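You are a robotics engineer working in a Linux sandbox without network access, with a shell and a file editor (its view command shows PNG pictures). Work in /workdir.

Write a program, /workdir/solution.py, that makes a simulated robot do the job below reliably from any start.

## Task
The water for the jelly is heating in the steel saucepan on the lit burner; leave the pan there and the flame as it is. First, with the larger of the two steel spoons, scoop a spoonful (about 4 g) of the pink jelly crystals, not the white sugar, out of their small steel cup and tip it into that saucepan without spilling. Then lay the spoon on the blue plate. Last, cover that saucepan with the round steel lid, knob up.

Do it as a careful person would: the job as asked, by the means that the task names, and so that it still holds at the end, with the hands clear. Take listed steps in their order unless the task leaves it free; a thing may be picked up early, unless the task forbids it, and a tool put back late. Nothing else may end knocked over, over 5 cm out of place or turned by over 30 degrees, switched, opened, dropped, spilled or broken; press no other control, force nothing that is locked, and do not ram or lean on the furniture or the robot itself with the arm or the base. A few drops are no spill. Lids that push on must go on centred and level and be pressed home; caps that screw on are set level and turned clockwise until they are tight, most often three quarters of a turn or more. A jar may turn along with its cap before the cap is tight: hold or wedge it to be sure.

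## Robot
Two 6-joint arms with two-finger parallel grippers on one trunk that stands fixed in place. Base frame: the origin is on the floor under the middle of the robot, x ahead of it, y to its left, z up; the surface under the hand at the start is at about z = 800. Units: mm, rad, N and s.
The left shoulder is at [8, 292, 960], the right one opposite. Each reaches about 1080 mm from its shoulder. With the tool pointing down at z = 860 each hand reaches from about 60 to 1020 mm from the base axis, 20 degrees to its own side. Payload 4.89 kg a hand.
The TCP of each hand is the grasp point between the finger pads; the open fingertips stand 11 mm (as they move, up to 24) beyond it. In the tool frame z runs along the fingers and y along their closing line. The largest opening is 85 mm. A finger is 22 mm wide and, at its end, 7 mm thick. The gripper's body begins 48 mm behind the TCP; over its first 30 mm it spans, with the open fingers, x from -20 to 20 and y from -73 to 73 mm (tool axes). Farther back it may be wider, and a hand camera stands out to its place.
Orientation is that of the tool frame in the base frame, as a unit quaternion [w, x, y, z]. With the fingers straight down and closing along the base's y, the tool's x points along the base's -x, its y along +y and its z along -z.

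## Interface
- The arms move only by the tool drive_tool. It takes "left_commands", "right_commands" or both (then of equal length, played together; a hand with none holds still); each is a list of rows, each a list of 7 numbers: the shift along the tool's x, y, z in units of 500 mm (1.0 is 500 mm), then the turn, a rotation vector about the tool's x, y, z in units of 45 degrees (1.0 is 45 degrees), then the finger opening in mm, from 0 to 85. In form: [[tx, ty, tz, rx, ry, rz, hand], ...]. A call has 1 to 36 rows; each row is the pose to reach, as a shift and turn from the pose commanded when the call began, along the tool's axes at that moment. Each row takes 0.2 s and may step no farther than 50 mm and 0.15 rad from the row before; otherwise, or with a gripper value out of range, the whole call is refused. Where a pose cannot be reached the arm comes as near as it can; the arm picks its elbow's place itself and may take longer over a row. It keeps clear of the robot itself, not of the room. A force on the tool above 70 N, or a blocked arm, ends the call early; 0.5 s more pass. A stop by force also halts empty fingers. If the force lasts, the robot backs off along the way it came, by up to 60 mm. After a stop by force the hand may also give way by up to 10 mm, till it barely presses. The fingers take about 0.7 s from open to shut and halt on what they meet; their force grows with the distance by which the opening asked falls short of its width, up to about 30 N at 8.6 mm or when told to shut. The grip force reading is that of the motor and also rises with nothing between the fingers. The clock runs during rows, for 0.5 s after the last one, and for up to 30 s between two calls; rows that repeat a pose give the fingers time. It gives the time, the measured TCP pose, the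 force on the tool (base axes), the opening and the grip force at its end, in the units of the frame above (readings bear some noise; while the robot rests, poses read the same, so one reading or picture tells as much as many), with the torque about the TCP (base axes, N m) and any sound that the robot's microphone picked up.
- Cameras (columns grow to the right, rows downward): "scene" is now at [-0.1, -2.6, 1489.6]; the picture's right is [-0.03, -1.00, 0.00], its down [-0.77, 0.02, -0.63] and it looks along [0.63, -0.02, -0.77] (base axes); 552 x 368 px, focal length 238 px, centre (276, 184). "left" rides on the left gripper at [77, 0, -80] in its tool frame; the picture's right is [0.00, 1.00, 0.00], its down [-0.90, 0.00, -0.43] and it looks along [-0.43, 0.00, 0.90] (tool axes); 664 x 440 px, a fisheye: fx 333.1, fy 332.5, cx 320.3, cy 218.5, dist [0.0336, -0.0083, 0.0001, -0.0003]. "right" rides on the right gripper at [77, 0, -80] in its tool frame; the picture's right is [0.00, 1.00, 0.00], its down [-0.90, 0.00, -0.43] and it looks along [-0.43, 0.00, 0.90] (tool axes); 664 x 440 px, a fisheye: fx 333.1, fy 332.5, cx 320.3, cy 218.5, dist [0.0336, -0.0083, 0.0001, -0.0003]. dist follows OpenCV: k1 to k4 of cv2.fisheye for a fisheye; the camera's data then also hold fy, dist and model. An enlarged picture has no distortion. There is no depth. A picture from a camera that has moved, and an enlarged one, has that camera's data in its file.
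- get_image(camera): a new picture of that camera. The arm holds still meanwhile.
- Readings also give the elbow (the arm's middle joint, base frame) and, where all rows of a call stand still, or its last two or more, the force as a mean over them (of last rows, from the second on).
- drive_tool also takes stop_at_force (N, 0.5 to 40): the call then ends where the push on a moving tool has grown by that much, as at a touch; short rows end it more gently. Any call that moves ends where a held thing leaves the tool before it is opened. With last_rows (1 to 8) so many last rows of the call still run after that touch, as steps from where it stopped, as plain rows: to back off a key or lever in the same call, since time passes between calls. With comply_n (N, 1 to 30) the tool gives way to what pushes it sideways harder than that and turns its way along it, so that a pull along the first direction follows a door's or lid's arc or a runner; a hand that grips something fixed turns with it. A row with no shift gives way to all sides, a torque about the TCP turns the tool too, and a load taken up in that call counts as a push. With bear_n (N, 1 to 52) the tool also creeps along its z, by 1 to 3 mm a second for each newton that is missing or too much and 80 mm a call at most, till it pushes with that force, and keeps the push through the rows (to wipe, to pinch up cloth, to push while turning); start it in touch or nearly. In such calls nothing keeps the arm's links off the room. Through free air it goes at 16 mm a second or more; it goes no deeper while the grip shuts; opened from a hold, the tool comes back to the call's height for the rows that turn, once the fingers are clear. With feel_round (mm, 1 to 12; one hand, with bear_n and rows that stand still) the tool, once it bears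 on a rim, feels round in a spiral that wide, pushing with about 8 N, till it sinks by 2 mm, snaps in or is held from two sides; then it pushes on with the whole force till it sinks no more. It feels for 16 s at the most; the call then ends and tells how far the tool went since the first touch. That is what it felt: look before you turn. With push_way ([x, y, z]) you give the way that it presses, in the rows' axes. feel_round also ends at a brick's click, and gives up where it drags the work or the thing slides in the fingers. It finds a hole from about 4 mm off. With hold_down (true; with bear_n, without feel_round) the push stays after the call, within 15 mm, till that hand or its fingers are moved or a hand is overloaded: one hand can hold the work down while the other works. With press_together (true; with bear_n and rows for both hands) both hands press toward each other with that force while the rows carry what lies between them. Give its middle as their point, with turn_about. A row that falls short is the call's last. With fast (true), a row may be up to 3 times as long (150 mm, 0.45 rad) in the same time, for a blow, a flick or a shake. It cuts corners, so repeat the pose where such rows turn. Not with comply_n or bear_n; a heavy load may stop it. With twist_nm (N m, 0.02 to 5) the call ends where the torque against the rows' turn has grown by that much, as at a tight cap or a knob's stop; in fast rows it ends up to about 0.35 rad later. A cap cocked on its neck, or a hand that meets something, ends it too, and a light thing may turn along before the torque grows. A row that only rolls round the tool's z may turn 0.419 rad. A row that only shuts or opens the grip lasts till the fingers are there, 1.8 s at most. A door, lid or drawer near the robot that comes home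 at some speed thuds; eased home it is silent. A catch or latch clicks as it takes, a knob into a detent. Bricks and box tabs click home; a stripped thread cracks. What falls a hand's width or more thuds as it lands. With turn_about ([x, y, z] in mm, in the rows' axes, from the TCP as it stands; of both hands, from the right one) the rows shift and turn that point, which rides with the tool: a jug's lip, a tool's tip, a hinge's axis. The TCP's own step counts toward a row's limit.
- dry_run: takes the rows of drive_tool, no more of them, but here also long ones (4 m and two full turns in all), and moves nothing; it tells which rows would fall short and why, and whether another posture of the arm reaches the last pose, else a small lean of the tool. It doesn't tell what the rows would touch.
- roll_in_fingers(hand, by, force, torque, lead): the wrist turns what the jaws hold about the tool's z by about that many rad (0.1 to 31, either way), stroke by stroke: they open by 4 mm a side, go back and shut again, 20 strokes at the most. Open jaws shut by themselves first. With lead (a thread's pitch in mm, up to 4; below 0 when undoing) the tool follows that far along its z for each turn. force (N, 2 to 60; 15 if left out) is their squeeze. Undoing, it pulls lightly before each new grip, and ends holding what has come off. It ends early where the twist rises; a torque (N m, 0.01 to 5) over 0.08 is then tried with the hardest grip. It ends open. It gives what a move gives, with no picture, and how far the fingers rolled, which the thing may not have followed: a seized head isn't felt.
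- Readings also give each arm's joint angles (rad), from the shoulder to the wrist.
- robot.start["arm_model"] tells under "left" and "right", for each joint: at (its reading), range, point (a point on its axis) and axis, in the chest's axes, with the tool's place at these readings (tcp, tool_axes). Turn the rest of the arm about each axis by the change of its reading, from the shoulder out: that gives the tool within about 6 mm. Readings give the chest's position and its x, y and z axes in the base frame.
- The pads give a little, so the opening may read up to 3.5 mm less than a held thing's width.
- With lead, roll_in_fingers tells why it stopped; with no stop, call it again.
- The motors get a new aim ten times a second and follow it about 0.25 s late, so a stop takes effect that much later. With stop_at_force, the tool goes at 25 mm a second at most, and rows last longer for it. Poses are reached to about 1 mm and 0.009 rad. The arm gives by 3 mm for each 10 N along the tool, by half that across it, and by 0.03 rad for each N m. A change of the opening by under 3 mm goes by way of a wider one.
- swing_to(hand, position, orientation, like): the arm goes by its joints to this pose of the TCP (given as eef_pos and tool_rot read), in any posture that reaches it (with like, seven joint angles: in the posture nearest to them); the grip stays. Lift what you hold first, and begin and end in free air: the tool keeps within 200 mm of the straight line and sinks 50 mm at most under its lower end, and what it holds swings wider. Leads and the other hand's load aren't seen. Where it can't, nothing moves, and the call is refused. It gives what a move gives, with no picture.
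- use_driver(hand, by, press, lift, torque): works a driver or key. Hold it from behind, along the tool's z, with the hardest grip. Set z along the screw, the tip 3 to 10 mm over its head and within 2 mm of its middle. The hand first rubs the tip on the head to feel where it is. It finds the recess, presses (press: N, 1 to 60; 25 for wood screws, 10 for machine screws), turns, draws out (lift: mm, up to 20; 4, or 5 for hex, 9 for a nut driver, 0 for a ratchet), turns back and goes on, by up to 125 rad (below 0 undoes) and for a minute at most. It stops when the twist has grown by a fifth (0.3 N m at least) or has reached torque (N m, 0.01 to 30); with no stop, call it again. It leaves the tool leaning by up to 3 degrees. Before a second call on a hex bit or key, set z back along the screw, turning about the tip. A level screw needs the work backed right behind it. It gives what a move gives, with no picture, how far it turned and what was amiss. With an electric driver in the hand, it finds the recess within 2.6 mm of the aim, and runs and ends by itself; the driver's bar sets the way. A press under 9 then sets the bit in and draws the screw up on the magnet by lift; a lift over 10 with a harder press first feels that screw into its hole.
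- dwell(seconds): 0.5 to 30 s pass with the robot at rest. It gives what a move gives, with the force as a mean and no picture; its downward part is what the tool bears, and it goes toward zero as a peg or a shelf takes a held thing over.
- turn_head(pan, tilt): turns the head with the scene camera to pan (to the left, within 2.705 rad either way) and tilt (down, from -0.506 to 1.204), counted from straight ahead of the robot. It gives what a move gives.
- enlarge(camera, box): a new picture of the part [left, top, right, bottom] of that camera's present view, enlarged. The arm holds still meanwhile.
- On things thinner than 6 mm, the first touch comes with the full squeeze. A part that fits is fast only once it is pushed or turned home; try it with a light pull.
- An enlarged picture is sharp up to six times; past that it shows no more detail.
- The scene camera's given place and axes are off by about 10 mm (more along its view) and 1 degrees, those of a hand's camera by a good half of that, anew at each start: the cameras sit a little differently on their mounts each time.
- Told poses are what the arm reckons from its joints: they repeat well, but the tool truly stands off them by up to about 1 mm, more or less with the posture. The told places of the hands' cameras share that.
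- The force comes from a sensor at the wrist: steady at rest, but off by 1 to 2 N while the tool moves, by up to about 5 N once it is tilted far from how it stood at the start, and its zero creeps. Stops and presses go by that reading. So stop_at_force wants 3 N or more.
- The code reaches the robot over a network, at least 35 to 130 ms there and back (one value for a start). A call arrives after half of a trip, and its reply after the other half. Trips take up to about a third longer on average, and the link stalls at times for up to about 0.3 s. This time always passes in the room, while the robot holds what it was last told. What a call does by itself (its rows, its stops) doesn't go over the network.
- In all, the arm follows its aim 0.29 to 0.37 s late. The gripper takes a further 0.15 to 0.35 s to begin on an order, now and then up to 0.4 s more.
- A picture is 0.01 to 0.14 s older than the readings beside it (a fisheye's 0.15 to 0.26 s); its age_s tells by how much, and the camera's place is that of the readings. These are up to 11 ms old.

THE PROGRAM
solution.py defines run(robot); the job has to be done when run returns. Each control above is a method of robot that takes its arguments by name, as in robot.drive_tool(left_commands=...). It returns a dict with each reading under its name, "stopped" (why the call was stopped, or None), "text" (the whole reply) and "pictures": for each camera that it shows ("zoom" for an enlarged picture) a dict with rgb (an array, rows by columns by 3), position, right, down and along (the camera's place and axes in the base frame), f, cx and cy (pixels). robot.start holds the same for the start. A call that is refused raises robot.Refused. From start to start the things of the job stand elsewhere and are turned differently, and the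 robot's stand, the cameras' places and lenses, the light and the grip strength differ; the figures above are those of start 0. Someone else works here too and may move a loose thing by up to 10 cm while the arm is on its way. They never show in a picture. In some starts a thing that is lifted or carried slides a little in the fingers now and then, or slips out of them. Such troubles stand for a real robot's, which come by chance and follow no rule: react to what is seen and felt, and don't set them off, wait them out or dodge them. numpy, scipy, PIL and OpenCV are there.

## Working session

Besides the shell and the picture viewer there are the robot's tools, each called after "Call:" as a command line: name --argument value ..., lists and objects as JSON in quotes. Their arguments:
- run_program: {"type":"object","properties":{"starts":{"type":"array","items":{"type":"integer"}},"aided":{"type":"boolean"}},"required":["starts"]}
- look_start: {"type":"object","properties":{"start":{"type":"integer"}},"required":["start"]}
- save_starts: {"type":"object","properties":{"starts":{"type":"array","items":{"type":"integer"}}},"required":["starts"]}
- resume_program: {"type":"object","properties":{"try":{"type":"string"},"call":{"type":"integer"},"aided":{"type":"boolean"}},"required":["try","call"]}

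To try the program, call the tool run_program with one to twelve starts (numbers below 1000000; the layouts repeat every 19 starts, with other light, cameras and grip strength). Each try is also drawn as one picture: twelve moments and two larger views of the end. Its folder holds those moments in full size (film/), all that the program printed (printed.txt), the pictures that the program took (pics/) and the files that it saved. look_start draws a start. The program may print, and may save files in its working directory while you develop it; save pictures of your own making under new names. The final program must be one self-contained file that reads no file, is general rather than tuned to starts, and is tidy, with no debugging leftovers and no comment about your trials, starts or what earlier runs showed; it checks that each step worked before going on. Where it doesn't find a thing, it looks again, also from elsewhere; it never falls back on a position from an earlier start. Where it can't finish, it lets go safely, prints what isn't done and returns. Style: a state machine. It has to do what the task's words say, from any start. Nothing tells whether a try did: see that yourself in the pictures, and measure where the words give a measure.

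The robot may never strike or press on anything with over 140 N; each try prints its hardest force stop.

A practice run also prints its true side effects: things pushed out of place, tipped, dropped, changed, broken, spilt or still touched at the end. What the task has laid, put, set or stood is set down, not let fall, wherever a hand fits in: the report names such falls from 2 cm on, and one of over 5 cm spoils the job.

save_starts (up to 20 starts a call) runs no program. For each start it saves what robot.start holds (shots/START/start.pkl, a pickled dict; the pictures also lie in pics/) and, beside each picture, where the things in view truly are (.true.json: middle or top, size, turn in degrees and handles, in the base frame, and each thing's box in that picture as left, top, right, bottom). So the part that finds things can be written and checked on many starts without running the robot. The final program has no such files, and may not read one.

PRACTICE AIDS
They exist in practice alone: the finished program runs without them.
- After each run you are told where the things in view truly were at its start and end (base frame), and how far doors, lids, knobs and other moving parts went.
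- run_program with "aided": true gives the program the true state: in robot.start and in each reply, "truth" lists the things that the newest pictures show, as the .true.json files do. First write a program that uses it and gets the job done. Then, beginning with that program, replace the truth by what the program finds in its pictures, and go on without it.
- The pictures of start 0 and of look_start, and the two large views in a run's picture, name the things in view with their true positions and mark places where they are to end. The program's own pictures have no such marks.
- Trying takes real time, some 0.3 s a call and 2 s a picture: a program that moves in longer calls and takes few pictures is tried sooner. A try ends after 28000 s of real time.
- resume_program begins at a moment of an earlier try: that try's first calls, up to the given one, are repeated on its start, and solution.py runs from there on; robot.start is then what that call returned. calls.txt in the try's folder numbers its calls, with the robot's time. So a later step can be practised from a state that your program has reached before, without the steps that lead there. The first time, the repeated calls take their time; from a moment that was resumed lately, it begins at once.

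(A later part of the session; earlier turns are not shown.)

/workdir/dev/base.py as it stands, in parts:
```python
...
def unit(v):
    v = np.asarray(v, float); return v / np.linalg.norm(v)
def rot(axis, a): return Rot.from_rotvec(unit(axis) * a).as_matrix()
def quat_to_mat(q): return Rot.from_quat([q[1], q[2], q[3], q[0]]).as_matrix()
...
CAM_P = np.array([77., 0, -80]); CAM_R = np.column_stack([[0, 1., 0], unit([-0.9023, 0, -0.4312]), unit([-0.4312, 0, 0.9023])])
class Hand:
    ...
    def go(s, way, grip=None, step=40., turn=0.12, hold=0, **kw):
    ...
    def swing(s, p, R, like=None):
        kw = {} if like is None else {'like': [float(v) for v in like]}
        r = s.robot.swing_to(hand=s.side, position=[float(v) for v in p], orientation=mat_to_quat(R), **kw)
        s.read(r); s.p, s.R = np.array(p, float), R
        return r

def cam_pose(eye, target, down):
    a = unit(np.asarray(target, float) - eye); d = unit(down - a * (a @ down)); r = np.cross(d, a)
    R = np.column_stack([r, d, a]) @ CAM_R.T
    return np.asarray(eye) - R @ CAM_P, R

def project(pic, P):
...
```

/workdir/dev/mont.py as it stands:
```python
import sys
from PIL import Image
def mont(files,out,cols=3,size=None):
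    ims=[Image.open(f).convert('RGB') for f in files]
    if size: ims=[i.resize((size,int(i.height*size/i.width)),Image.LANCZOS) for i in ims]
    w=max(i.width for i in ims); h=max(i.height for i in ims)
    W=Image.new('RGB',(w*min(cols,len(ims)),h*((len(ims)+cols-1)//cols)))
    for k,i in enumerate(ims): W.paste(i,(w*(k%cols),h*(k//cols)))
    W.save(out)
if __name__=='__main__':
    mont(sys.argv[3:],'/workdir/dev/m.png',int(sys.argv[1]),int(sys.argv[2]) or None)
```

View /workdir/dev/m.png

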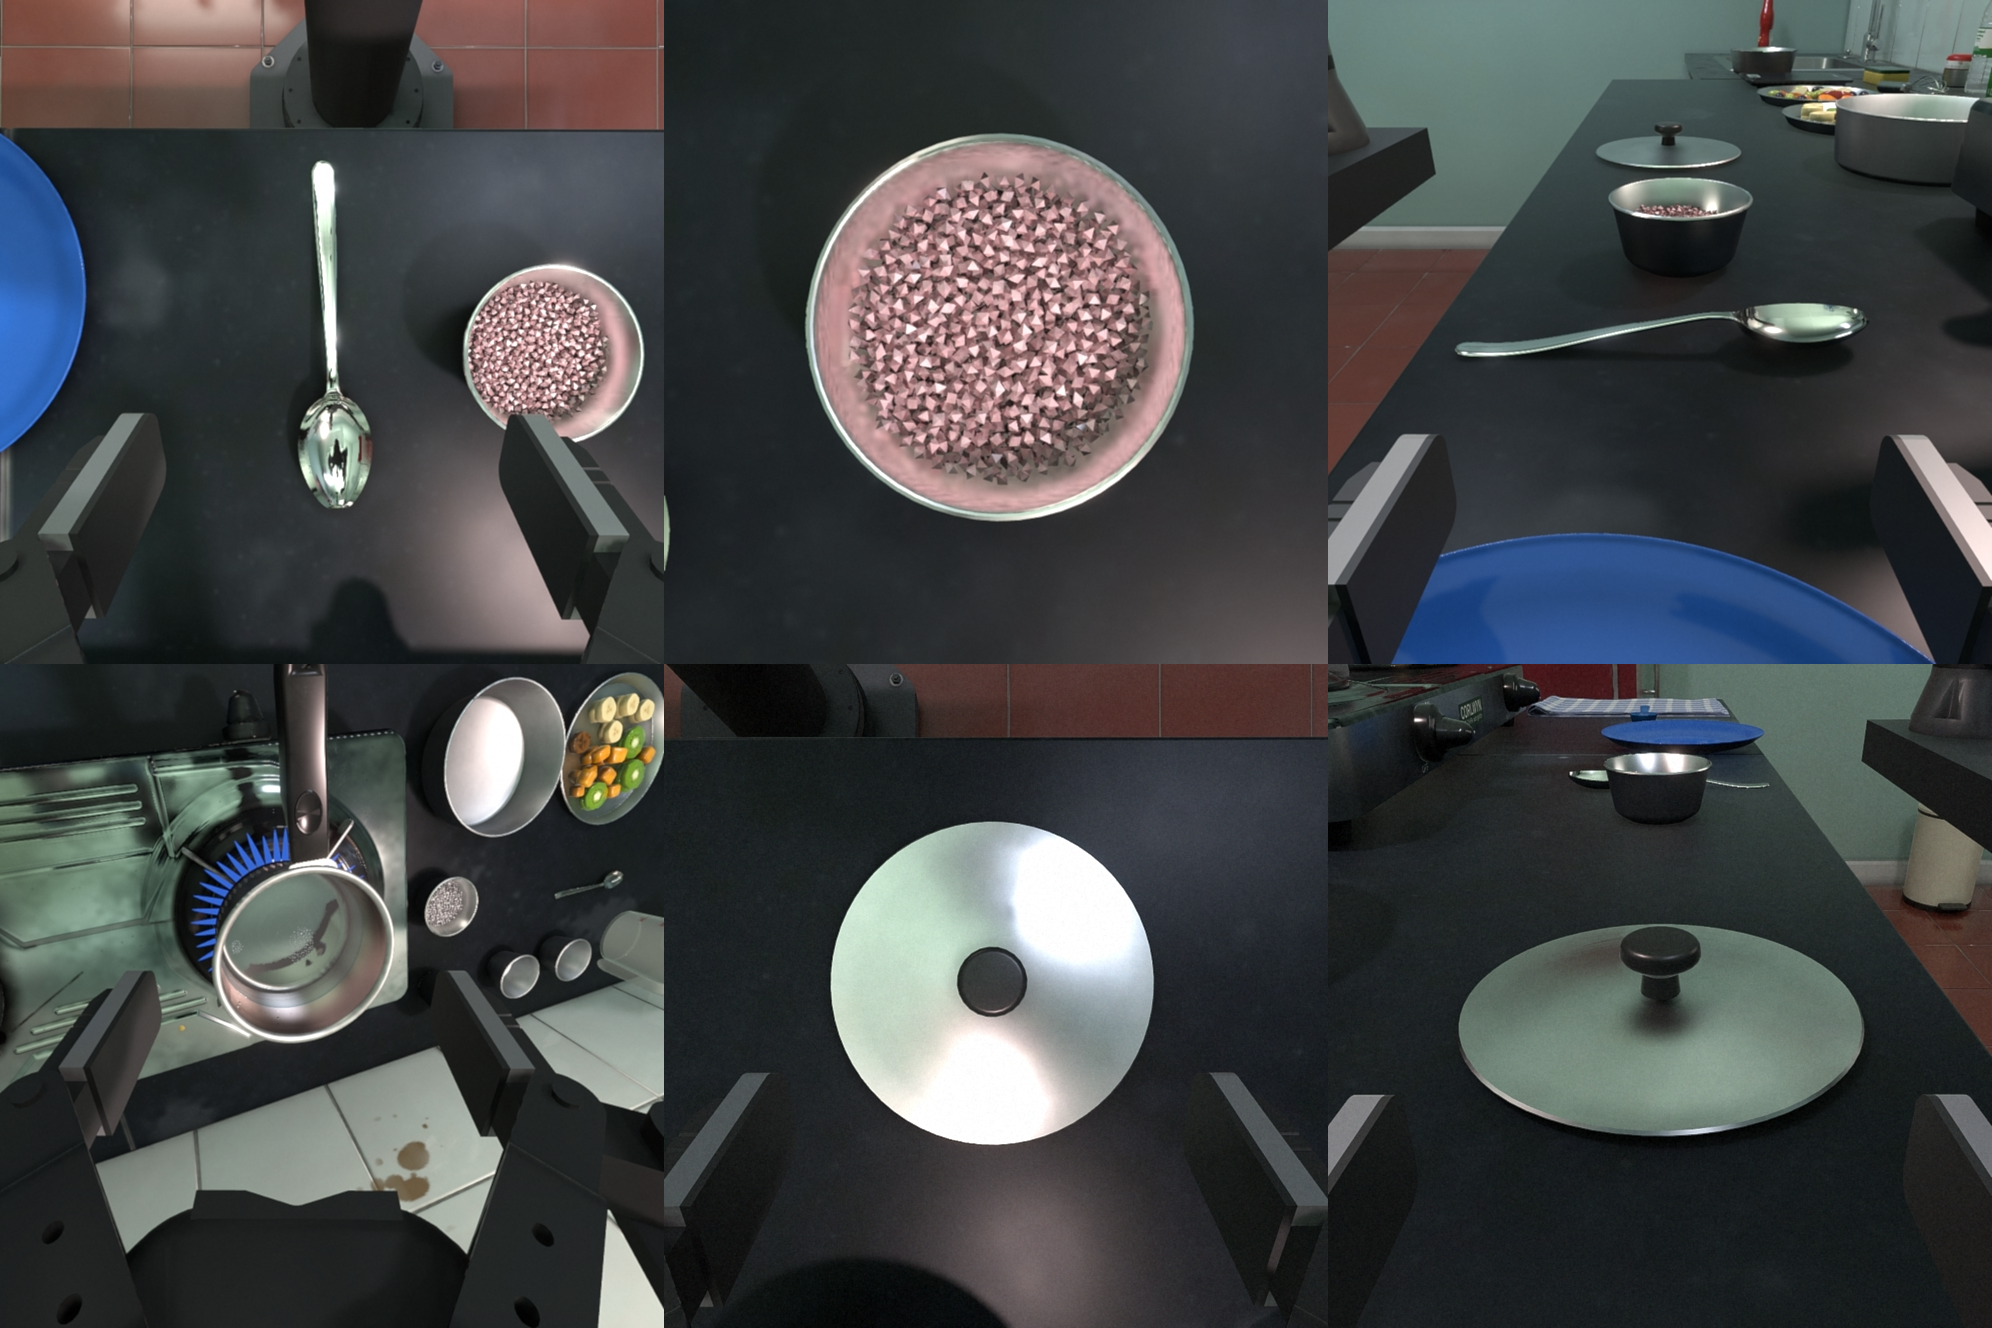

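```bash
cd /workdir; cat > dev/util.py <<'E'
import json, sys, glob
sys.path.insert(0,'/workdir/dev')
from base import *
from PIL import Image
def load(path):
    d=json.load(open(path.replace('.png','.json')))
    d={k:(np.array(v) if isinstance(v,list) else v) for k,v in d.items()}
    d['rgb']=np.array(Image.open(path).convert('RGB')); return d
def rectify(pic,o,ex,ey,xr,yr,s,grid=10):
    xs=np.arange(xr[0],xr[1],1/s); ys=np.arange(yr[1],yr[0],-1/s)
    P=o+xs[None,:,None]*ex+ys[:,None,None]*ey
    uv=project(pic,P).astype(np.float32)
    im=cv2.remap(pic['rgb'],uv[...,0]-.5,uv[...,1]-.5,cv2.INTER_CUBIC).copy()
    if grid:
        ov=im.copy()
        for x in range(int(math.ceil(xr[0]/grid))*grid,int(xr[1]),grid):
            u=int((x-xr[0])*s); cv2.line(ov,(u,0),(u,im.shape[0]),(255,255,0),1); cv2.putText(im,str(x),(u+1,10),0,.35,(255,255,0)); cv2.putText(ov,str(x),(u+1,10),0,.35,(255,255,0))
        for y in range(int(math.ceil(yr[0]/grid))*grid,int(yr[1]),grid):
            v=int((yr[1]-y)*s); cv2.line(ov,(0,v),(im.shape[1],v),(255,255,0),1); cv2.putText(im,str(y),(0,v-1),0,.35,(255,255,0)); cv2.putText(ov,str(y),(0,v-1),0,.35,(255,255,0))
        im=cv2.addWeighted(im,.7,ov,.3,0)
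    return im
def save(im,p='/workdir/dev/m.png'): Image.fromarray(im).save(p)
E
python3 - <<'E'
import sys; sys.path.insert(0,'/workdir/dev')
from util import *
a=load('runs/002_start0/pics/004_zoom.png'); b=load('runs/002_start0/pics/011_zoom.png')
ex=np.array([math.cos(.052),math.sin(.052),0]); ey=np.cross(Z,ex)
i1=rectify(a,np.array([485,-45,812.]),ex,ey,(-105,105),(-28,28),6)
i2=rectify(b,np.array([485,-45,800.]),ex,Z,(-105,105),(-15,45),6)
c=load('runs/002_start0/pics/023_zoom.png')
i3=rectify(c,np.array([493,371,800.]),X,Z,(-105,105),(-10,50),6)
save(np.vstack([i1,i2,i3]))
E
```

```text
(no output)
```

View /workdir/dev/m.png

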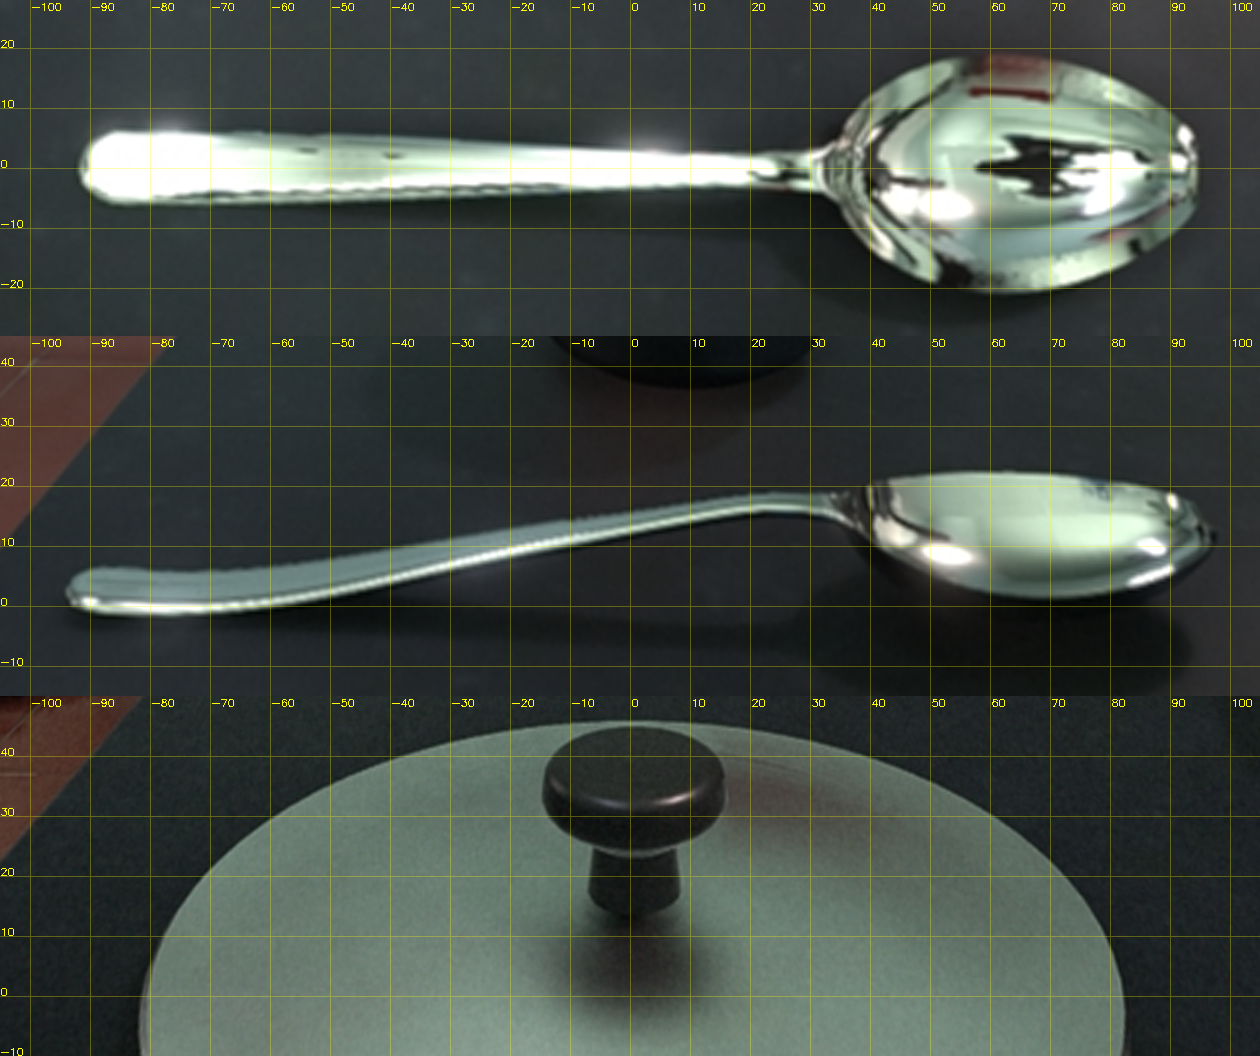

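```bash
cd /workdir; cat >> dev/base.py <<'E'

def ik(side, p, R):
    if side == 'left':
        M = np.diag([1., -1, 1]); p = M @ p; R = M @ R @ M
    B = np.array([60., -420, 960]); z = R[:, 2]; W = p - 242 * z - B
    r = math.hypot(W[0], W[1])
    if r < 140: return None
    q0 = math.atan2(W[1], W[0]) - math.asin(134 / r)
    u = np.array([math.cos(q0), math.sin(q0), 0]); n = np.cross(Z, u)
    q5 = math.acos(np.clip(z @ n, -1, 1))
    link = unit(np.cross(z, n)); W1 = W - 100 * link
    a, b = W1 @ u, W1[2]; c = (a * a + b * b - 425**2 - 392**2) / (2 * 425 * 392)
    if abs(c) > 1: return None
    q3 = math.acos(c); q1 = math.atan2(a, b) - math.atan2(392 * math.sin(q3), 425 + 392 * c)
    q4 = (q1 + q3 + math.pi / 2 - math.atan2(link @ u, link[2]) + 1.3) % (2 * math.pi) - 1.3
    q6 = math.atan2(np.cross(-link, R[:, 0]) @ z, -link @ R[:, 0])
    return np.array([q0, q1, 0, q3, q4, q5, q6])

def heading(yaw): return np.array([math.cos(yaw), math.sin(yaw), 0])
def spoon_R(yaw, pitch=0., roll=0.):
    return rot(Z, yaw) @ rot(Y, pitch) @ rot(X, roll)
def tool_in_spoon(alpha):
    return rot(Y, -alpha) @ np.diag([1., -1, -1])
D = math.radians
E
python3 - <<'E'
import sys; sys.path.insert(0,'/workdir/dev')
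from util import *
np.set_printoptions(precision=2,suppress=True)
print(ik('right',np.array([519.7,-44.9,953.6]),quat_to_mat([-0.221,0,0.975,0])),'vs 0.387, 0.489, 0.0, 1.4, 1.473, 1.407, 0.353')
print(ik('left',np.array([400.1,400.3,1200.2]),quat_to_mat([0,0,1,0])),'vs -0.347, -0.407, 0.0, 1.74, 1.335, 1.571, -0.347')
T=tool_in_spoon(D(30)); print(T)
for y in range(-180,180,20): print(y, ik('right',np.array([480,-45,825.]),spoon_R(D(y))@T))
print('scoop')
for cup in [(496,60),(649,79),(452,285)]:
  for y in (0,60,80,100):
    for pit in (-5,65):
        S=spoon_R(D(y),D(pit)); print(cup,y,pit, ik('right',np.array([*cup,830.])-S@[100,0,-15],S@T))
E
```

```text
[0.39 0.49 0.   1.4  1.47 1.41 0.35] vs 0.387, 0.489, 0.0, 1.4, 1.473, 1.407, 0.353
[-0.35 -0.41  0.    1.74  1.33  1.57 -0.35] vs -0.347, -0.407, 0.0, 1.74, 1.335, 1.571, -0.347
[[ 0.87  0.    0.5 ]
 [ 0.   -1.    0.  ]
 [ 0.5   0.   -0.87]]
-180 [0.4  0.6  0.   1.6  1.71 1.37 0.35]
-160 [0.46 0.63 0.   1.53 1.64 1.51 0.1 ]
-140 [ 0.53  0.65  0.    1.5   1.63  1.66 -0.15]
-120 [ 0.59  0.64  0.    1.53  1.69  1.8  -0.41]
-100 [ 0.64  0.61  0.    1.61  1.82  1.92 -0.69]
-80 [ 0.68  0.57  0.    1.72  2.01  2.02 -1.  ]
-60 [ 0.7   0.53  0.    1.85  2.27  2.09 -1.37]
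-40 [ 0.7   0.49  0.    1.98  2.58  2.09 -1.77]
-20 [ 0.67  0.48  0.    2.1   2.87  2.01 -2.18]
0 [ 0.61  0.46  0.    2.2   3.11  1.86 -2.59]
20 [ 0.53  0.45  0.    2.27  3.24  1.66 -2.99]
40 [0.43 0.43 0.   2.3  3.24 1.44 2.91]
60 [0.34 0.41 0.   2.29 3.12 1.24 2.51]
80 [0.28 0.4  0.   2.23 2.88 1.11 2.09]
100 [0.26 0.4  0.   2.13 2.58 1.05 1.67]
120 [0.27 0.44 0.   1.99 2.28 1.07 1.28]
140 [0.3  0.49 0.   1.85 2.03 1.14 0.93]
160 [0.34 0.54 0.   1.71 1.84 1.25 0.62]
scoop
(496, 60) 0 -5 [ 0.92  0.51  0.    2.09  3.    2.05 -2.32]
(496, 60) 0 65 [ 0.54  0.65  0.    1.24  1.35  1.27 -2.69]
(496, 60) 60 -5 [0.38 0.4  0.   2.37 3.27 1.21 2.57]
(496, 60) 60 65 [0.69 0.72 0.   1.1  1.24 1.77 2.84]
(496, 60) 80 -5 [0.26 0.4  0.   2.26 2.94 1.02 2.09]
(496, 60) 80 65 [0.73 0.69 0.   1.18 1.37 1.93 2.57]
(496, 60) 100 -5 [0.22 0.44 0.   2.05 2.52 0.96 1.63]
(496, 60) 100 65 [0.77 0.63 0.   1.31 1.57 2.07 2.26]
(649, 79) 0 -5 [ 0.74  0.66  0.    1.81  2.95  1.97 -2.5 ]
(649, 79) 0 65 [ 0.46  1.07  0.    0.47  0.98  1.31 -2.75]
(649, 79) 60 -5 [0.31 0.58 0.   1.98 3.04 1.18 2.5 ]
(649, 79) 60 65 [0.59 1.19 0.   0.23 0.86 1.83 2.76]
(649, 79) 80 -5 [0.23 0.61 0.   1.83 2.71 1.01 2.05]
(649, 79) 80 65 [0.63 1.05 0.   0.53 1.11 1.98 2.47]
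(649, 79) 100 -5 [0.2  0.69 0.   1.58 2.29 0.96 1.6 ]
(649, 79) 100 65 [0.66 0.93 0.   0.8  1.41 2.1  2.14]
(452, 285) 0 -5 [ 1.17  0.81  0.    1.44  2.51  2.13 -2.05]
(452, 285) 0 65 [ 0.8   1.07  0.    0.48  1.1   1.15 -2.44]
(452, 285) 60 -5 [0.83 0.63 0.   1.92 3.15 1.45 2.96]
(452, 285) 60 65 None
(452, 285) 80 -5 [0.7  0.63 0.   1.88 3.   1.19 2.54]
(452, 285) 80 65 None
(452, 285) 100 -5 [0.61 0.67 0.   1.73 2.69 1.02 2.09]
(452, 285) 100 65 None
```

```bash
cd /workdir; cat > dev/e2.py <<'E'
ALPHA = D(40)
T = tool_in_spoon(ALPHA)
GRIP = np.array([-18., 0, 9.8])
def tcp_in_spoon():
    corner_z = 1.5
    tcp_z = corner_z + 24 * math.cos(ALPHA) + 11 * math.sin(ALPHA)
    # tool x of grip point = -2
    tz = (tcp_z - GRIP[2] - 2 * math.sin(ALPHA)) / math.cos(ALPHA)
    return GRIP - T @ np.array([-2, 0, tz])
TCP_S = tcp_in_spoon()
def tool_for(point, at, S):
    return np.asarray(at, float) + S @ (TCP_S - point), S @ T
TIP = np.array([94.5, 0, 10.5]); BOWL = np.array([64., 0, 12])
def shot(robot, h, eye, tgt, down, half):
    r = h.go([cam_pose(np.array(eye, float), tgt, np.array(down, float))])
    return snap(robot, h, tgt, half)
def snap(robot, h, tgt, half):
    pic = dict(position=h.mp + h.mR @ CAM_P, right=h.mR @ CAM_R[:, 0], down=h.mR @ CAM_R[:, 1], along=h.mR @ CAM_R[:, 2], f=333.1, fy=332.5, cx=320.3, cy=218.5, dist=[0.0336, -0.0083, 0.0001, -0.0003], model='fisheye')
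    u, v = project(pic, tgt)
    return robot.enlarge(camera=h.side, box=[int(max(0,u - half)), int(max(0,v - half)), int(min(664,u + half)), int(min(440,v + half))])
E
cat > dev/e2run.py <<'E'
def run(robot):
    Rh, Lh = Hand(robot, 'right'), Hand(robot, 'left')
    print('TCP_S', TCP_S)
    sp = np.array([485., -45, 800]); cup = np.array([496., 60, 800]); yaw = D(3)
    Rh.go([(np.array([450., -200, 1150]), Rh.R)])
    for d in ([0,0,220],[0,90,190],[-90,0,190]):
        shot(robot, Lh, cup + [0,0,30] + d, cup + [0,0,30], X, 80)
    shot(robot, Lh, cup + [0,200,130], cup + [0,0,20], Y, 80)
    Lh.go([(np.array([450., 350, 1050]), Lh.R)])
    S = spoon_R(yaw)
    p, R = tool_for(np.zeros(3), sp, S)
    Rh.swing(p + [0, 0, 150], R, ik('right', p + [0, 0, 150], R))
    print(Rh.q)
    Rh.go([(p + [0, 0, 30], R)], grip=30)
    robot.get_image(camera='right')
    r = Rh.go([(p, R)], stop_at_force=6); print(Rh.mp - p, Rh.force)
    r = Rh.go([(p, R)], grip=0); print(Rh.mp - p, Rh.force, Rh.width, r['right_finger_force'])
    robot.get_image(camera='right')
    r = Rh.go([(p + [0, 0, 150], R)]); print(Rh.force, Rh.width, r['right_finger_force'])
    r = robot.get_image(camera='right'); print([t for t in r['truth'] if 'spoon' in t['name']], Rh.mp, r['right_tool_rot'])
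    c = sp + [0, 0, 160]
    side = S @ Y
    shot(robot, Lh, c + side * 300, c, -Z, 140)
    snap(robot, Lh, c + S @ [64, 0, 0], 50)
    snap(robot, Lh, c + S @ [-20, 0, 0], 50)
    snap(robot, Lh, c + S @ [-40, 0, 80], 200)
    snap(robot, Rh, c + S @ [64, 0, 0], 100)
E
cat dev/base.py dev/e2.py dev/e2run.py > solution.py
```

```text
(no output)
```

Call:
run_program --starts '[0]' --aided true

```text
start 0: the program crashed; ended at 27 s after 18 calls; force stops 0; side effects: spoon is still touched; picture: runs/003_start0/film.png
truly, at the start (base frame, mm): steel spoon middle [485.0, -45.0, 809.0], turned 3.0 degrees; steel cup of jelly crystals middle [496.0, 60.0, 821.0], turned 147.0 degrees; steel saucepan middle [797.0, 6.0, 970.0], turned 175.0 degrees; side plate middle [467.0, -272.0, 810.0], turned -16.0 degrees; saucepan lid middle [493.0, 371.0, 816.0], turned -9.0 degrees
truly, at the end (base frame, mm): steel spoon middle [485.0, -45.0, 959.0], turned 3.0 degrees; steel cup of jelly crystals middle [496.0, 60.0, 821.0], turned 147.0 degrees; steel saucepan middle [797.0, 6.0, 970.0], turned 175.0 degrees; side plate middle [467.0, -272.0, 810.0], turned -16.0 degrees; saucepan lid middle [484.0, 383.0, 816.0], turned -8.0 degrees; left burner knob middle [679.0, 3.0, 856.0], turned to 90.0 degrees (shut 0.0, open 140.0); banana slice middle [696.0, 518.0, 818.0], turned -41.0 degrees; round cake mould middle [745.0, 315.0, 829.0], turned -90.0 degrees; banana slice middle [696.0, 519.0, 809.0], turned -35.0 degrees; banana slice middle [692.0, 563.0, 818.0], turned -84.0 degrees; spoilt banana slice middle [734.0, 490.0, 809.0], turned 96.0 degrees; banana slice middle [693.0, 561.0, 809.0], turned -76.0 degrees; banana slice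 middle [727.0, 543.0, 816.0], turned -34.0 degrees; right burner knob middle [679.0, -352.0, 856.0], turned to 0.0 degrees (shut 0.0, open 140.0); mango cube middle [754.0, 513.0, 825.0], turned -153.0 degrees; banana slice middle [723.0, 545.0, 808.0], turned -27.0 degrees
truly, parts that move: right burner knob turns from 0 (shut) to 140 (open) degrees: 0 at the start, 0 to 0 on the way, 0 at the end; left burner knob turns from 0 (shut) to 140 (open) degrees: 90 at the start, 90 to 90 on the way, 90 at the end; right crockery cupboard door turns from 0 (shut) to 108 (open) degrees: 0 at the start, 0 to 0 on the way, 0 at the end
TCP_S [-29.78455242   0.          26.95573034]
  ! left None [5.14  0.065] [496.2 184.6 853.7] [-0.321  0.525  0.     2.161  1.457  0.356  0.311]
  ! left None [18.709  0.064] [ 449.6  360.9 1034.8] [-0.757  0.19   0.     2.002  0.709  0.752  0.061]
[ 0.677  0.126  0.     2.22   2.937  1.957 -2.635]
[-0.15626627  0.05880303  0.34426966] [1.2 0.9 0.9]
[-0.15626627 -0.04119697  0.24426966] [1.  1.  1.2] 9.1 30.1
[1.3 0.7 0. ] 9.1 29.9
Traceback (most recent call last):
  File "solution.py", line 136, in run
    r = robot.get_image(camera='right'); print([t for t in r['truth'] if 'spoon' in t['name']], Rh.mp, r['right_tool_rot'])
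                                                                                                       ~^^^^^^^^^^^^^^^^^^
KeyError: 'right_tool_rot'
```

```bash
cd /workdir; sed -i "s/, Rh.mp, r\['right_tool_rot'\])/, Rh.mp, list(r))/; s/cup + \[0,200,130\]/cup + [0,170,190]/" dev/e2run.py; cat dev/base.py dev/e2.py dev/e2run.py > solution.py
```

```text
(no output)
```

Call:
run_program --starts '[0]' --aided true

```text
start 0: the program ran to its end; ended at 29 s after 24 calls; force stops 0; side effects: spoon is still touched; pan lid is still touched; picture: runs/004_start0/film.png
truly, at the start (base frame, mm): steel spoon middle [485.0, -45.0, 809.0], turned 3.0 degrees; steel cup of jelly crystals middle [496.0, 60.0, 821.0], turned 147.0 degrees; steel saucepan middle [797.0, 6.0, 970.0], turned 175.0 degrees; side plate middle [467.0, -272.0, 810.0], turned -16.0 degrees; saucepan lid middle [493.0, 371.0, 816.0], turned -9.0 degrees
truly, at the end (base frame, mm): steel spoon middle [485.0, -45.0, 959.0], turned 3.0 degrees; steel cup of jelly crystals middle [496.0, 60.0, 821.0], turned 147.0 degrees; steel saucepan middle [797.0, 6.0, 970.0], turned 175.0 degrees; side plate middle [467.0, -272.0, 810.0], turned -16.0 degrees; saucepan lid middle [494.0, 366.0, 816.0], turned -9.0 degrees; left burner knob middle [679.0, 3.0, 856.0], turned to 90.0 degrees (shut 0.0, open 140.0); round cake mould middle [745.0, 315.0, 829.0], turned -90.0 degrees; right burner knob middle [679.0, -352.0, 856.0], turned to 0.0 degrees (shut 0.0, open 140.0); pan support middle [858.0, 4.0, 901.0], turned -90.0 degrees; burner head middle [858.0, 4.0, 884.0], turned -90.0 degrees; drip tray middle [858.0, 4.0, 884.0], turned -90.0 degrees; gas stove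 middle [855.0, -188.0, 845.0], turned -90.0 degrees; banana slice middle [696.0, 518.0, 818.0], turned -41.0 degrees; spoilt banana slice middle [734.0, 490.0, 809.0], turned 96.0 degrees; banana slice middle [696.0, 519.0, 809.0], turned -35.0 degrees
truly, parts that move: right burner knob turns from 0 (shut) to 140 (open) degrees: 0 at the start, 0 to 0 on the way, 0 at the end; left burner knob turns from 0 (shut) to 140 (open) degrees: 90 at the start, 90 to 90 on the way, 90 at the end; right crockery cupboard door turns from 0 (shut) to 108 (open) degrees: 0 at the start, 0 to 0 on the way, 0 at the end
TCP_S [-29.78455242   0.          26.95573034]
[ 0.679  0.129  0.     2.218  2.941  1.958 -2.632]
[-0.15626627 -0.04119697  0.14426966] [1.5 1.2 1.6]
[-0.05626627  0.05880303  0.04426966] [1.9 0.8 1.1] 9.1 30.1
[0.9 1.  0.5] 9.1 29.9
[{'name': 'steel spoon', 'centre': [485.0, -45.0, 959.0], 'size': [189.0, 39.0, 18.0], 'yaw': 3.0, 'tilt': 0, 'foot_top_z': [950.0, 968.0], 'handles': [[459.0, -47.0, 958.0]]}] [455.1 -47.2 976.6] ['stopped', 'text', 'taken', 'truth', 'pictures']
  ! left stopped in row 7 (left hand): the arm was blocked (hand on something outside); the commanded pose is now the measured one [28.959  0.085] [472.2 170.8 944.3] [-0.281  0.768  0.     1.923  0.117  0.431 -0.962]
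```

```bash
cd /workdir; R=$(ls -d runs/*|tail -1); ls $R/pics | grep png | tr '\n' ' '; python3 dev/mont.py 3 500 $R/pics/*zoom*.png
```

```text
000_left.png 000_right.png 000_scene.png 003_zoom.png 006_zoom.png 008_zoom.png 011_zoom.png 016_right.png 020_right.png 022_right.png 024_zoom.png 025_zoom.png 026_zoom.png 027_zoom.png 028_zoom.png 
```

View /workdir/dev/m.png

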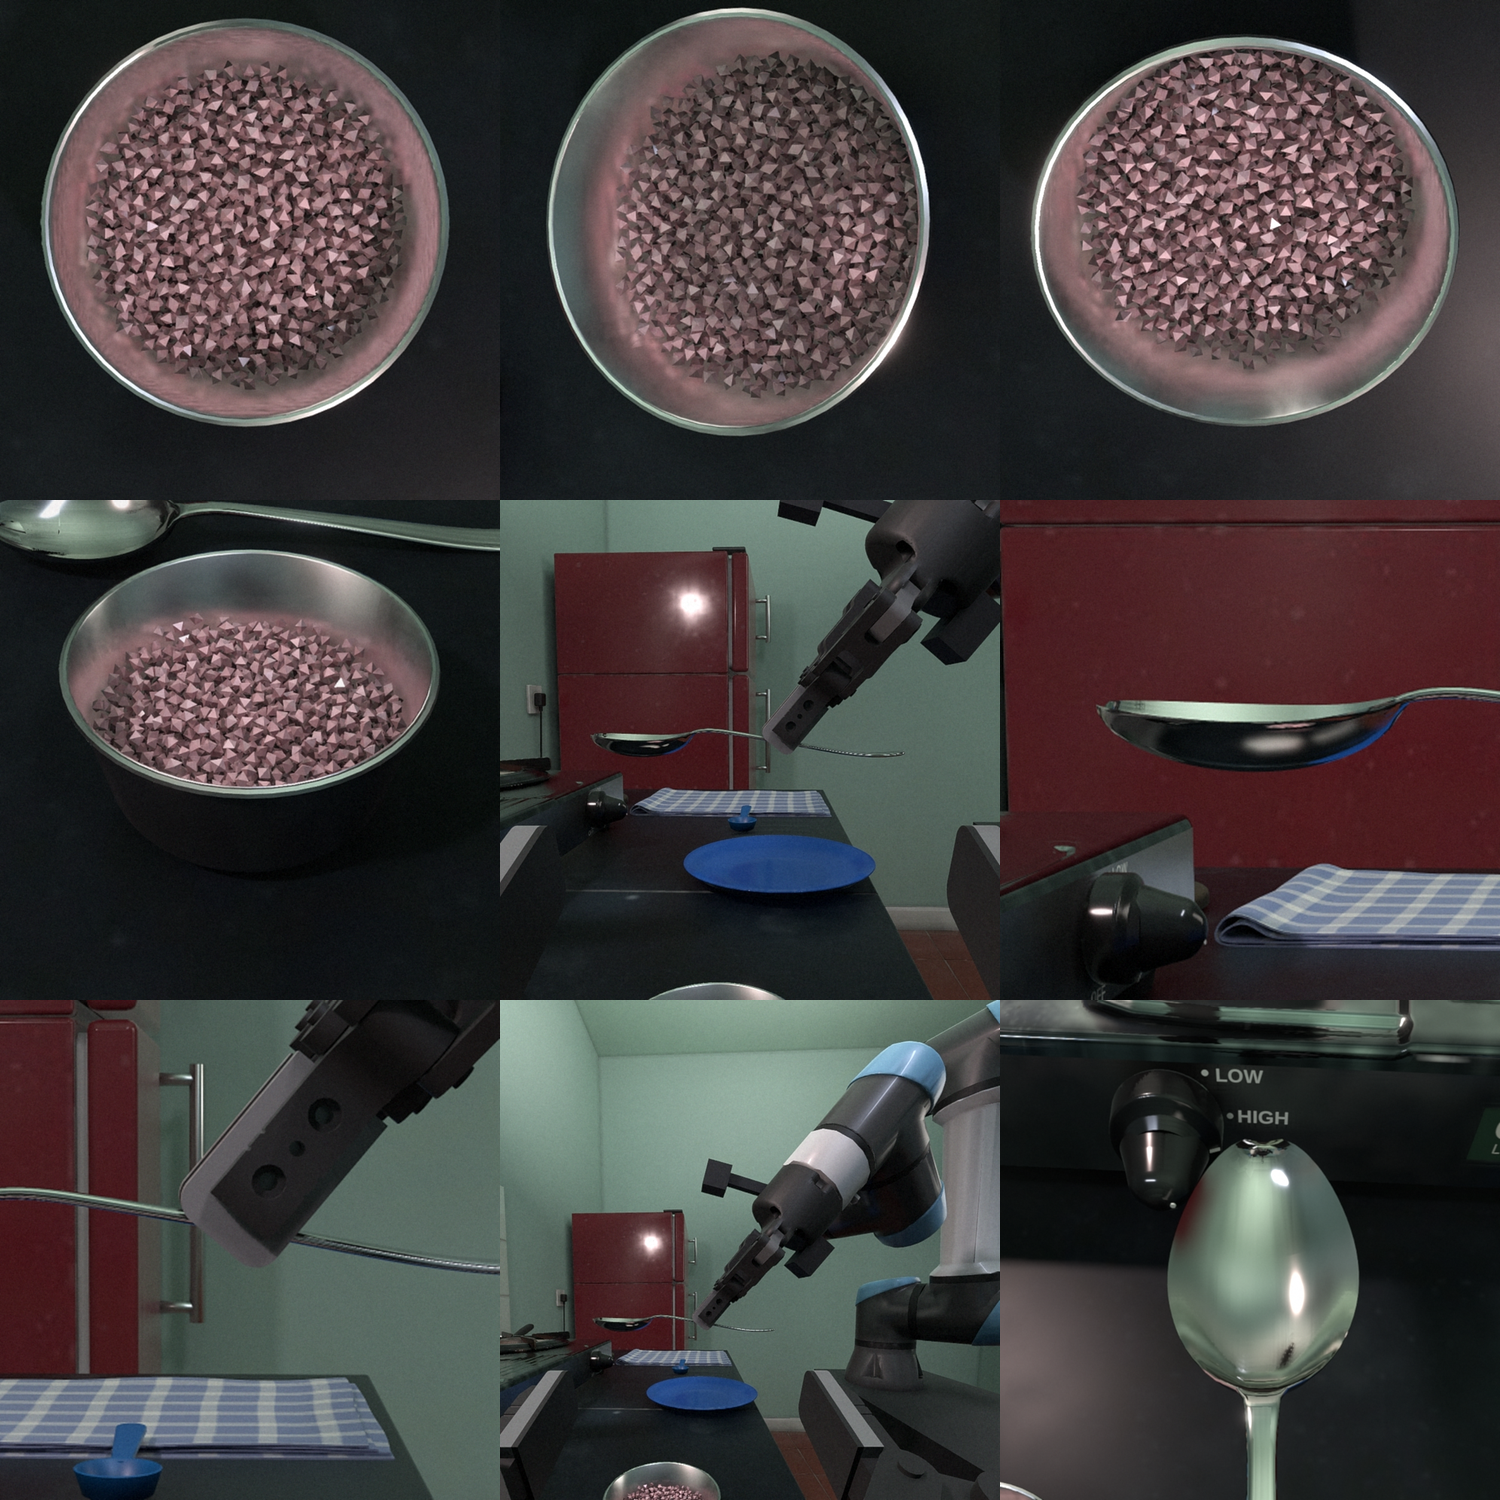

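```bash
cd /workdir; python3 - <<'E'
import sys; sys.path.insert(0,'/workdir/dev')
from util import *
P='runs/004_start0/pics/'
S=spoon_R(D(3)); R=S@tool_in_spoon(D(40)); p=np.array([455.1,-47.2,976.6])
i1=rectify(load(P+'027_zoom.png'),p,-R[:,2],R[:,0],(-40,300),(-130,110),3,grid=20)
o=np.array([485,-45.5,950.])
i2=rectify(load(P+'025_zoom.png'),o,S[:,0],Z,(18,103),(-5,25),12,grid=5)
i3=rectify(load(P+'026_zoom.png'),o,S[:,0],Z,(-60,25),(-5,25),12,grid=5)
save(np.vstack([i1,i2,i3]))
# crystals level by stereo
pics=[load(P+n+'_zoom.png') for n in ('003','006','008','011')]
from scipy.optimize import minimize
def g(pic,z,dx=0,dy=0): return cv2.cvtColor(rectify(pic,np.array([496+dx,60+dy,z]),X,Y,(-18,18),(-18,18),6,0),cv2.COLOR_RGB2GRAY).astype(np.float32)
for k in (1,2,3):
    c=[(np.corrcoef(g(pics[0],z).ravel(),g(pics[k],z).ravel())[0,1],z) for z in np.arange(810,840,.5)]
    print(k,max(c))
E
```

```text
1 (np.float64(0.5113022750687354), np.float64(825.0))
2 (np.float64(0.5320971183079198), np.float64(825.0))
3 (np.float64(0.05180226645744054), np.float64(820.5))
```

View /workdir/dev/m.png

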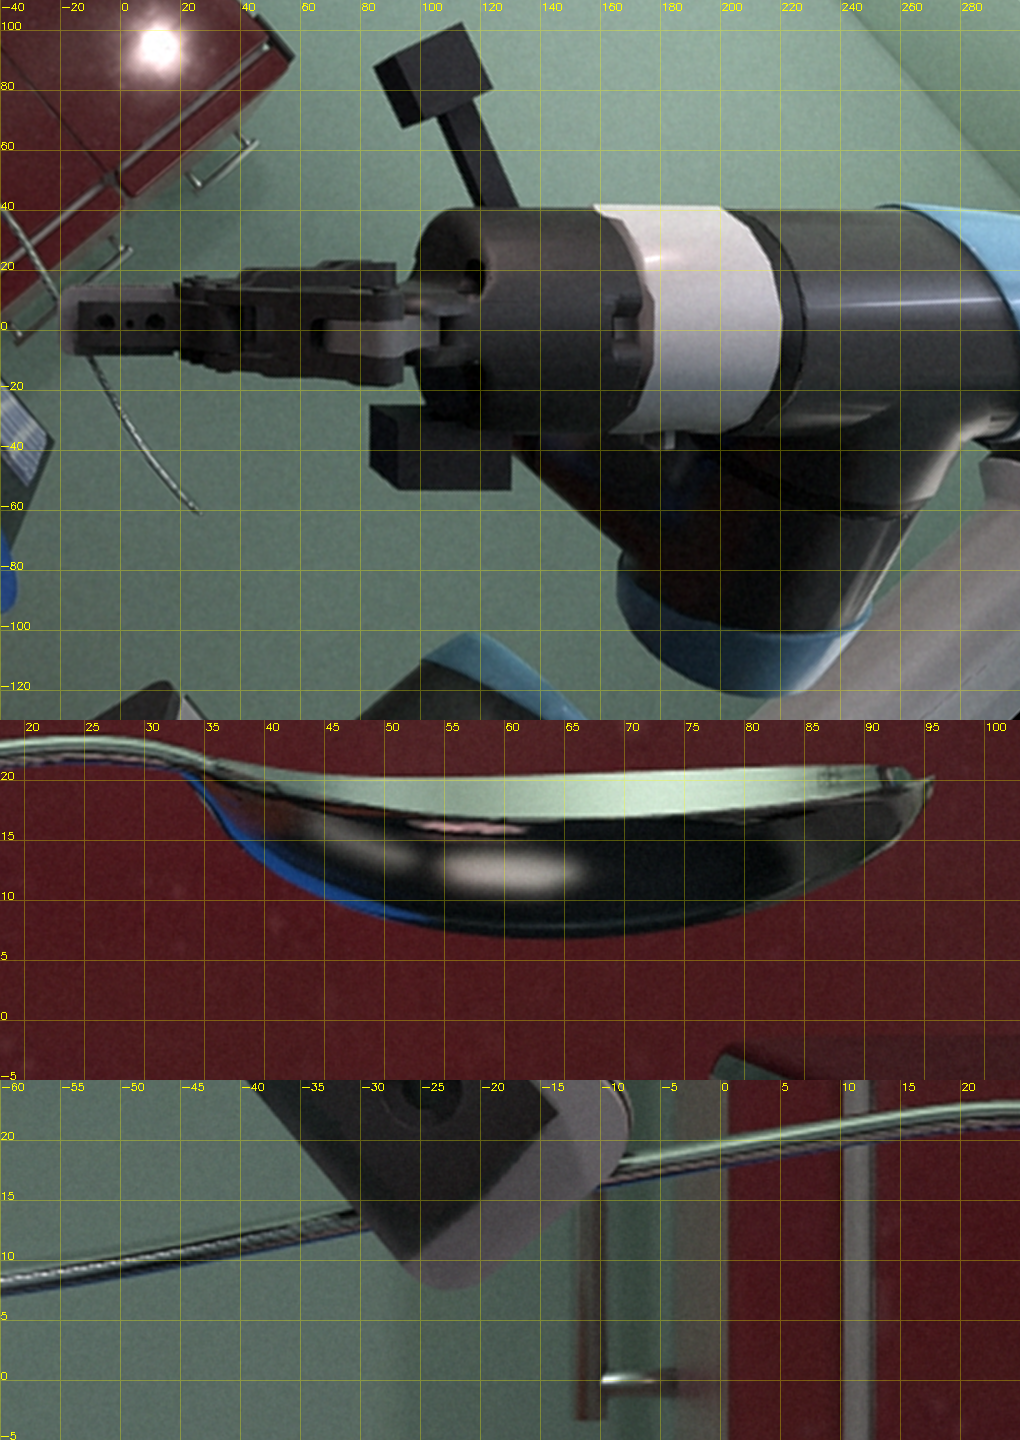

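```bash
cd /workdir; sed -n 14,20p runs/004_start0/calls.txt; sed -i 's/TIP = np.array(\[94.5, 0, 10.5\])/TIP = np.array([94.5, 0, 12.])/' dev/e2.py; cat > dev/e3run.py <<'E'
def run(robot):
    Rh, Lh = Hand(robot, 'right'), Hand(robot, 'left'); Rh.grip = 0
    cup = np.array([496., 60, 800]); yaw = D(3)
    def at(s, z, pitch, roll=0): return tool_for(TIP, cup + s * heading(yaw) + z * Z, spoon_R(yaw, D(pitch), D(roll)))
    Rh.go([at(0, 120, 30), at(-4, 50, 55)])
    B = lambda: Rh.mp + Rh.mR @ T.T @ (BOWL - TCP_S)
    path = [(-4, 28, 55), (2, 16, 52), (12, 10, 43), (23, 11, 32), (27, 20, 24), (28, 30, 16), (29, 40, 9), (29, 52, 0), (29, 70, 0)]
    for w in path:
        r = Rh.go([at(*w)], step=4, turn=0.05)
        print(w, Rh.force, r['right_torque'], r['text'].split('\n')[-1][:80])
        z = snap(robot, Rh, B(), 110)
    print(z['truth'], z['taken'])
    # calibration: tip it out on the counter
    spot = np.array([560., -60, 800])
    def at2(z, pitch): return tool_for(TIP, spot + z * Z, spoon_R(yaw, D(pitch)))
    Rh.go([at2(70, 0), at2(30, 0)], step=10)
    snap(robot, Rh, B(), 110)
    for pitch in (20, 35, 50, 65):
        Rh.go([at2(12, pitch)], step=5, turn=0.05); snap(robot, Rh, B(), 110)
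    Rh.go([at2(120, 30)])
    snap(robot, Rh, spot, 110)
E
cat dev/base.py dev/e2.py dev/e3run.py > solution.py
```

```text
14 22.8 s drive_tool
15 24.4 s drive_tool
16 24.5 s get_image
17 26.1 s drive_tool
18 26.2 s get_image
19 28.4 s drive_tool
20 28.6 s enlarge
```

Call:
resume_program --try "004_start0" --call 17 --aided true

```text
start 0: the program crashed; ended at 45 s after 19 calls; force stops 0; side effects: spilled 6 ml or g; spoon is still touched; something was spilt; picture: runs/005_start0/film.png
truly, at the start (base frame, mm): steel spoon middle [485.0, -45.0, 809.0], turned 3.0 degrees; steel cup of jelly crystals middle [496.0, 60.0, 821.0], turned 147.0 degrees; steel saucepan middle [797.0, 6.0, 970.0], turned 175.0 degrees; side plate middle [467.0, -272.0, 810.0], turned -16.0 degrees; saucepan lid middle [493.0, 371.0, 816.0], turned -9.0 degrees
truly, at the end (base frame, mm): steel spoon middle [431.0, 58.0, 868.0], turned 3.0 degrees; steel cup of jelly crystals middle [496.0, 60.0, 821.0], turned 147.0 degrees; steel saucepan middle [797.0, 6.0, 970.0], turned 175.0 degrees; side plate middle [467.0, -272.0, 810.0], turned -16.0 degrees; saucepan lid middle [493.0, 371.0, 816.0], turned -9.0 degrees; left burner knob middle [679.0, 3.0, 856.0], turned to 90.0 degrees (shut 0.0, open 140.0); round cake mould middle [745.0, 315.0, 829.0], turned -90.0 degrees; banana slice middle [696.0, 518.0, 818.0], turned -41.0 degrees; banana slice middle [696.0, 519.0, 809.0], turned -35.0 degrees; banana slice middle [692.0, 563.0, 818.0], turned -84.0 degrees; spoilt banana slice middle [734.0, 490.0, 809.0], turned 96.0 degrees; banana slice middle [693.0, 561.0, 809.0], turned -76.0 degrees; banana slice middle [727.0, 543.0, 816.0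], turned -34.0 degrees; mango cube middle [754.0, 513.0, 825.0], turned -153.0 degrees; banana slice middle [723.0, 545.0, 808.0], turned -27.0 degrees; mango cube middle [754.0, 511.0, 812.0], turned -151.0 degrees
truly, parts that move: right burner knob turns from 0 (shut) to 140 (open) degrees: 0 at the start, 0 to 0 on the way, 0 at the end; left burner knob turns from 0 (shut) to 140 (open) degrees: 90 at the start, 90 to 90 on the way, 90 at the end; right crockery cupboard door turns from 0 (shut) to 108 (open) degrees: 0 at the start, 0 to 0 on the way, 0 at the end
(-4, 28, 55) [-0.5  0.7  0.1] [-0.1, -0.08, 0.05] head pan, tilt: [-0.03, 0.883]
(2, 16, 52) [-0.9  0.8  0.6] [-0.1, -0.14, 0.03] head pan, tilt: [-0.03, 0.883]
(12, 10, 43) [-0.6  0.9  2. ] [-0.13, -0.12, 0.01] head pan, tilt: [-0.03, 0.883]
(23, 11, 32) [-0.7  0.6  0.6] [-0.07, -0.06, -0.01] head pan, tilt: [-0.03, 0.883]
(27, 20, 24) [0.8 1.4 0.6] [-0.15, 0.17, -0.07] head pan, tilt: [-0.03, 0.883]
(28, 30, 16) [0.5 0.9 1.2] [-0.1, 0.19, -0.06] head pan, tilt: [-0.03, 0.883]
(29, 40, 9) [1.3 0.7 1.1] [-0.07, 0.3, -0.05] head pan, tilt: [-0.03, 0.883]
(29, 52, 0) [1.3 0.6 0.9] [-0.04, 0.29, -0.08] head pan, tilt: [-0.03, 0.883]
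(29, 70, 0) [1.5 1.4 0.8] [-0.14, 0.31, -0.15] head pan, tilt: [-0.03, 0.883]
Traceback (most recent call last):
  File "solution.py", line 128, in run
    print(z['truth'], z['taken'])
                      ~^^^^^^^^^
KeyError: 'taken'
```

```bash
cd /workdir; R=$(ls -d runs/*|tail -1); echo $R; ls $R/pics | grep png | tr '\n' ' '; python3 dev/mont.py 5 360 $(ls $R/pics/*zoom*.png | tail -15)
```

```text
runs/005_start0
026_zoom.png 028_zoom.png 030_zoom.png 033_zoom.png 035_zoom.png 037_zoom.png 039_zoom.png 042_zoom.png 044_zoom.png 
```

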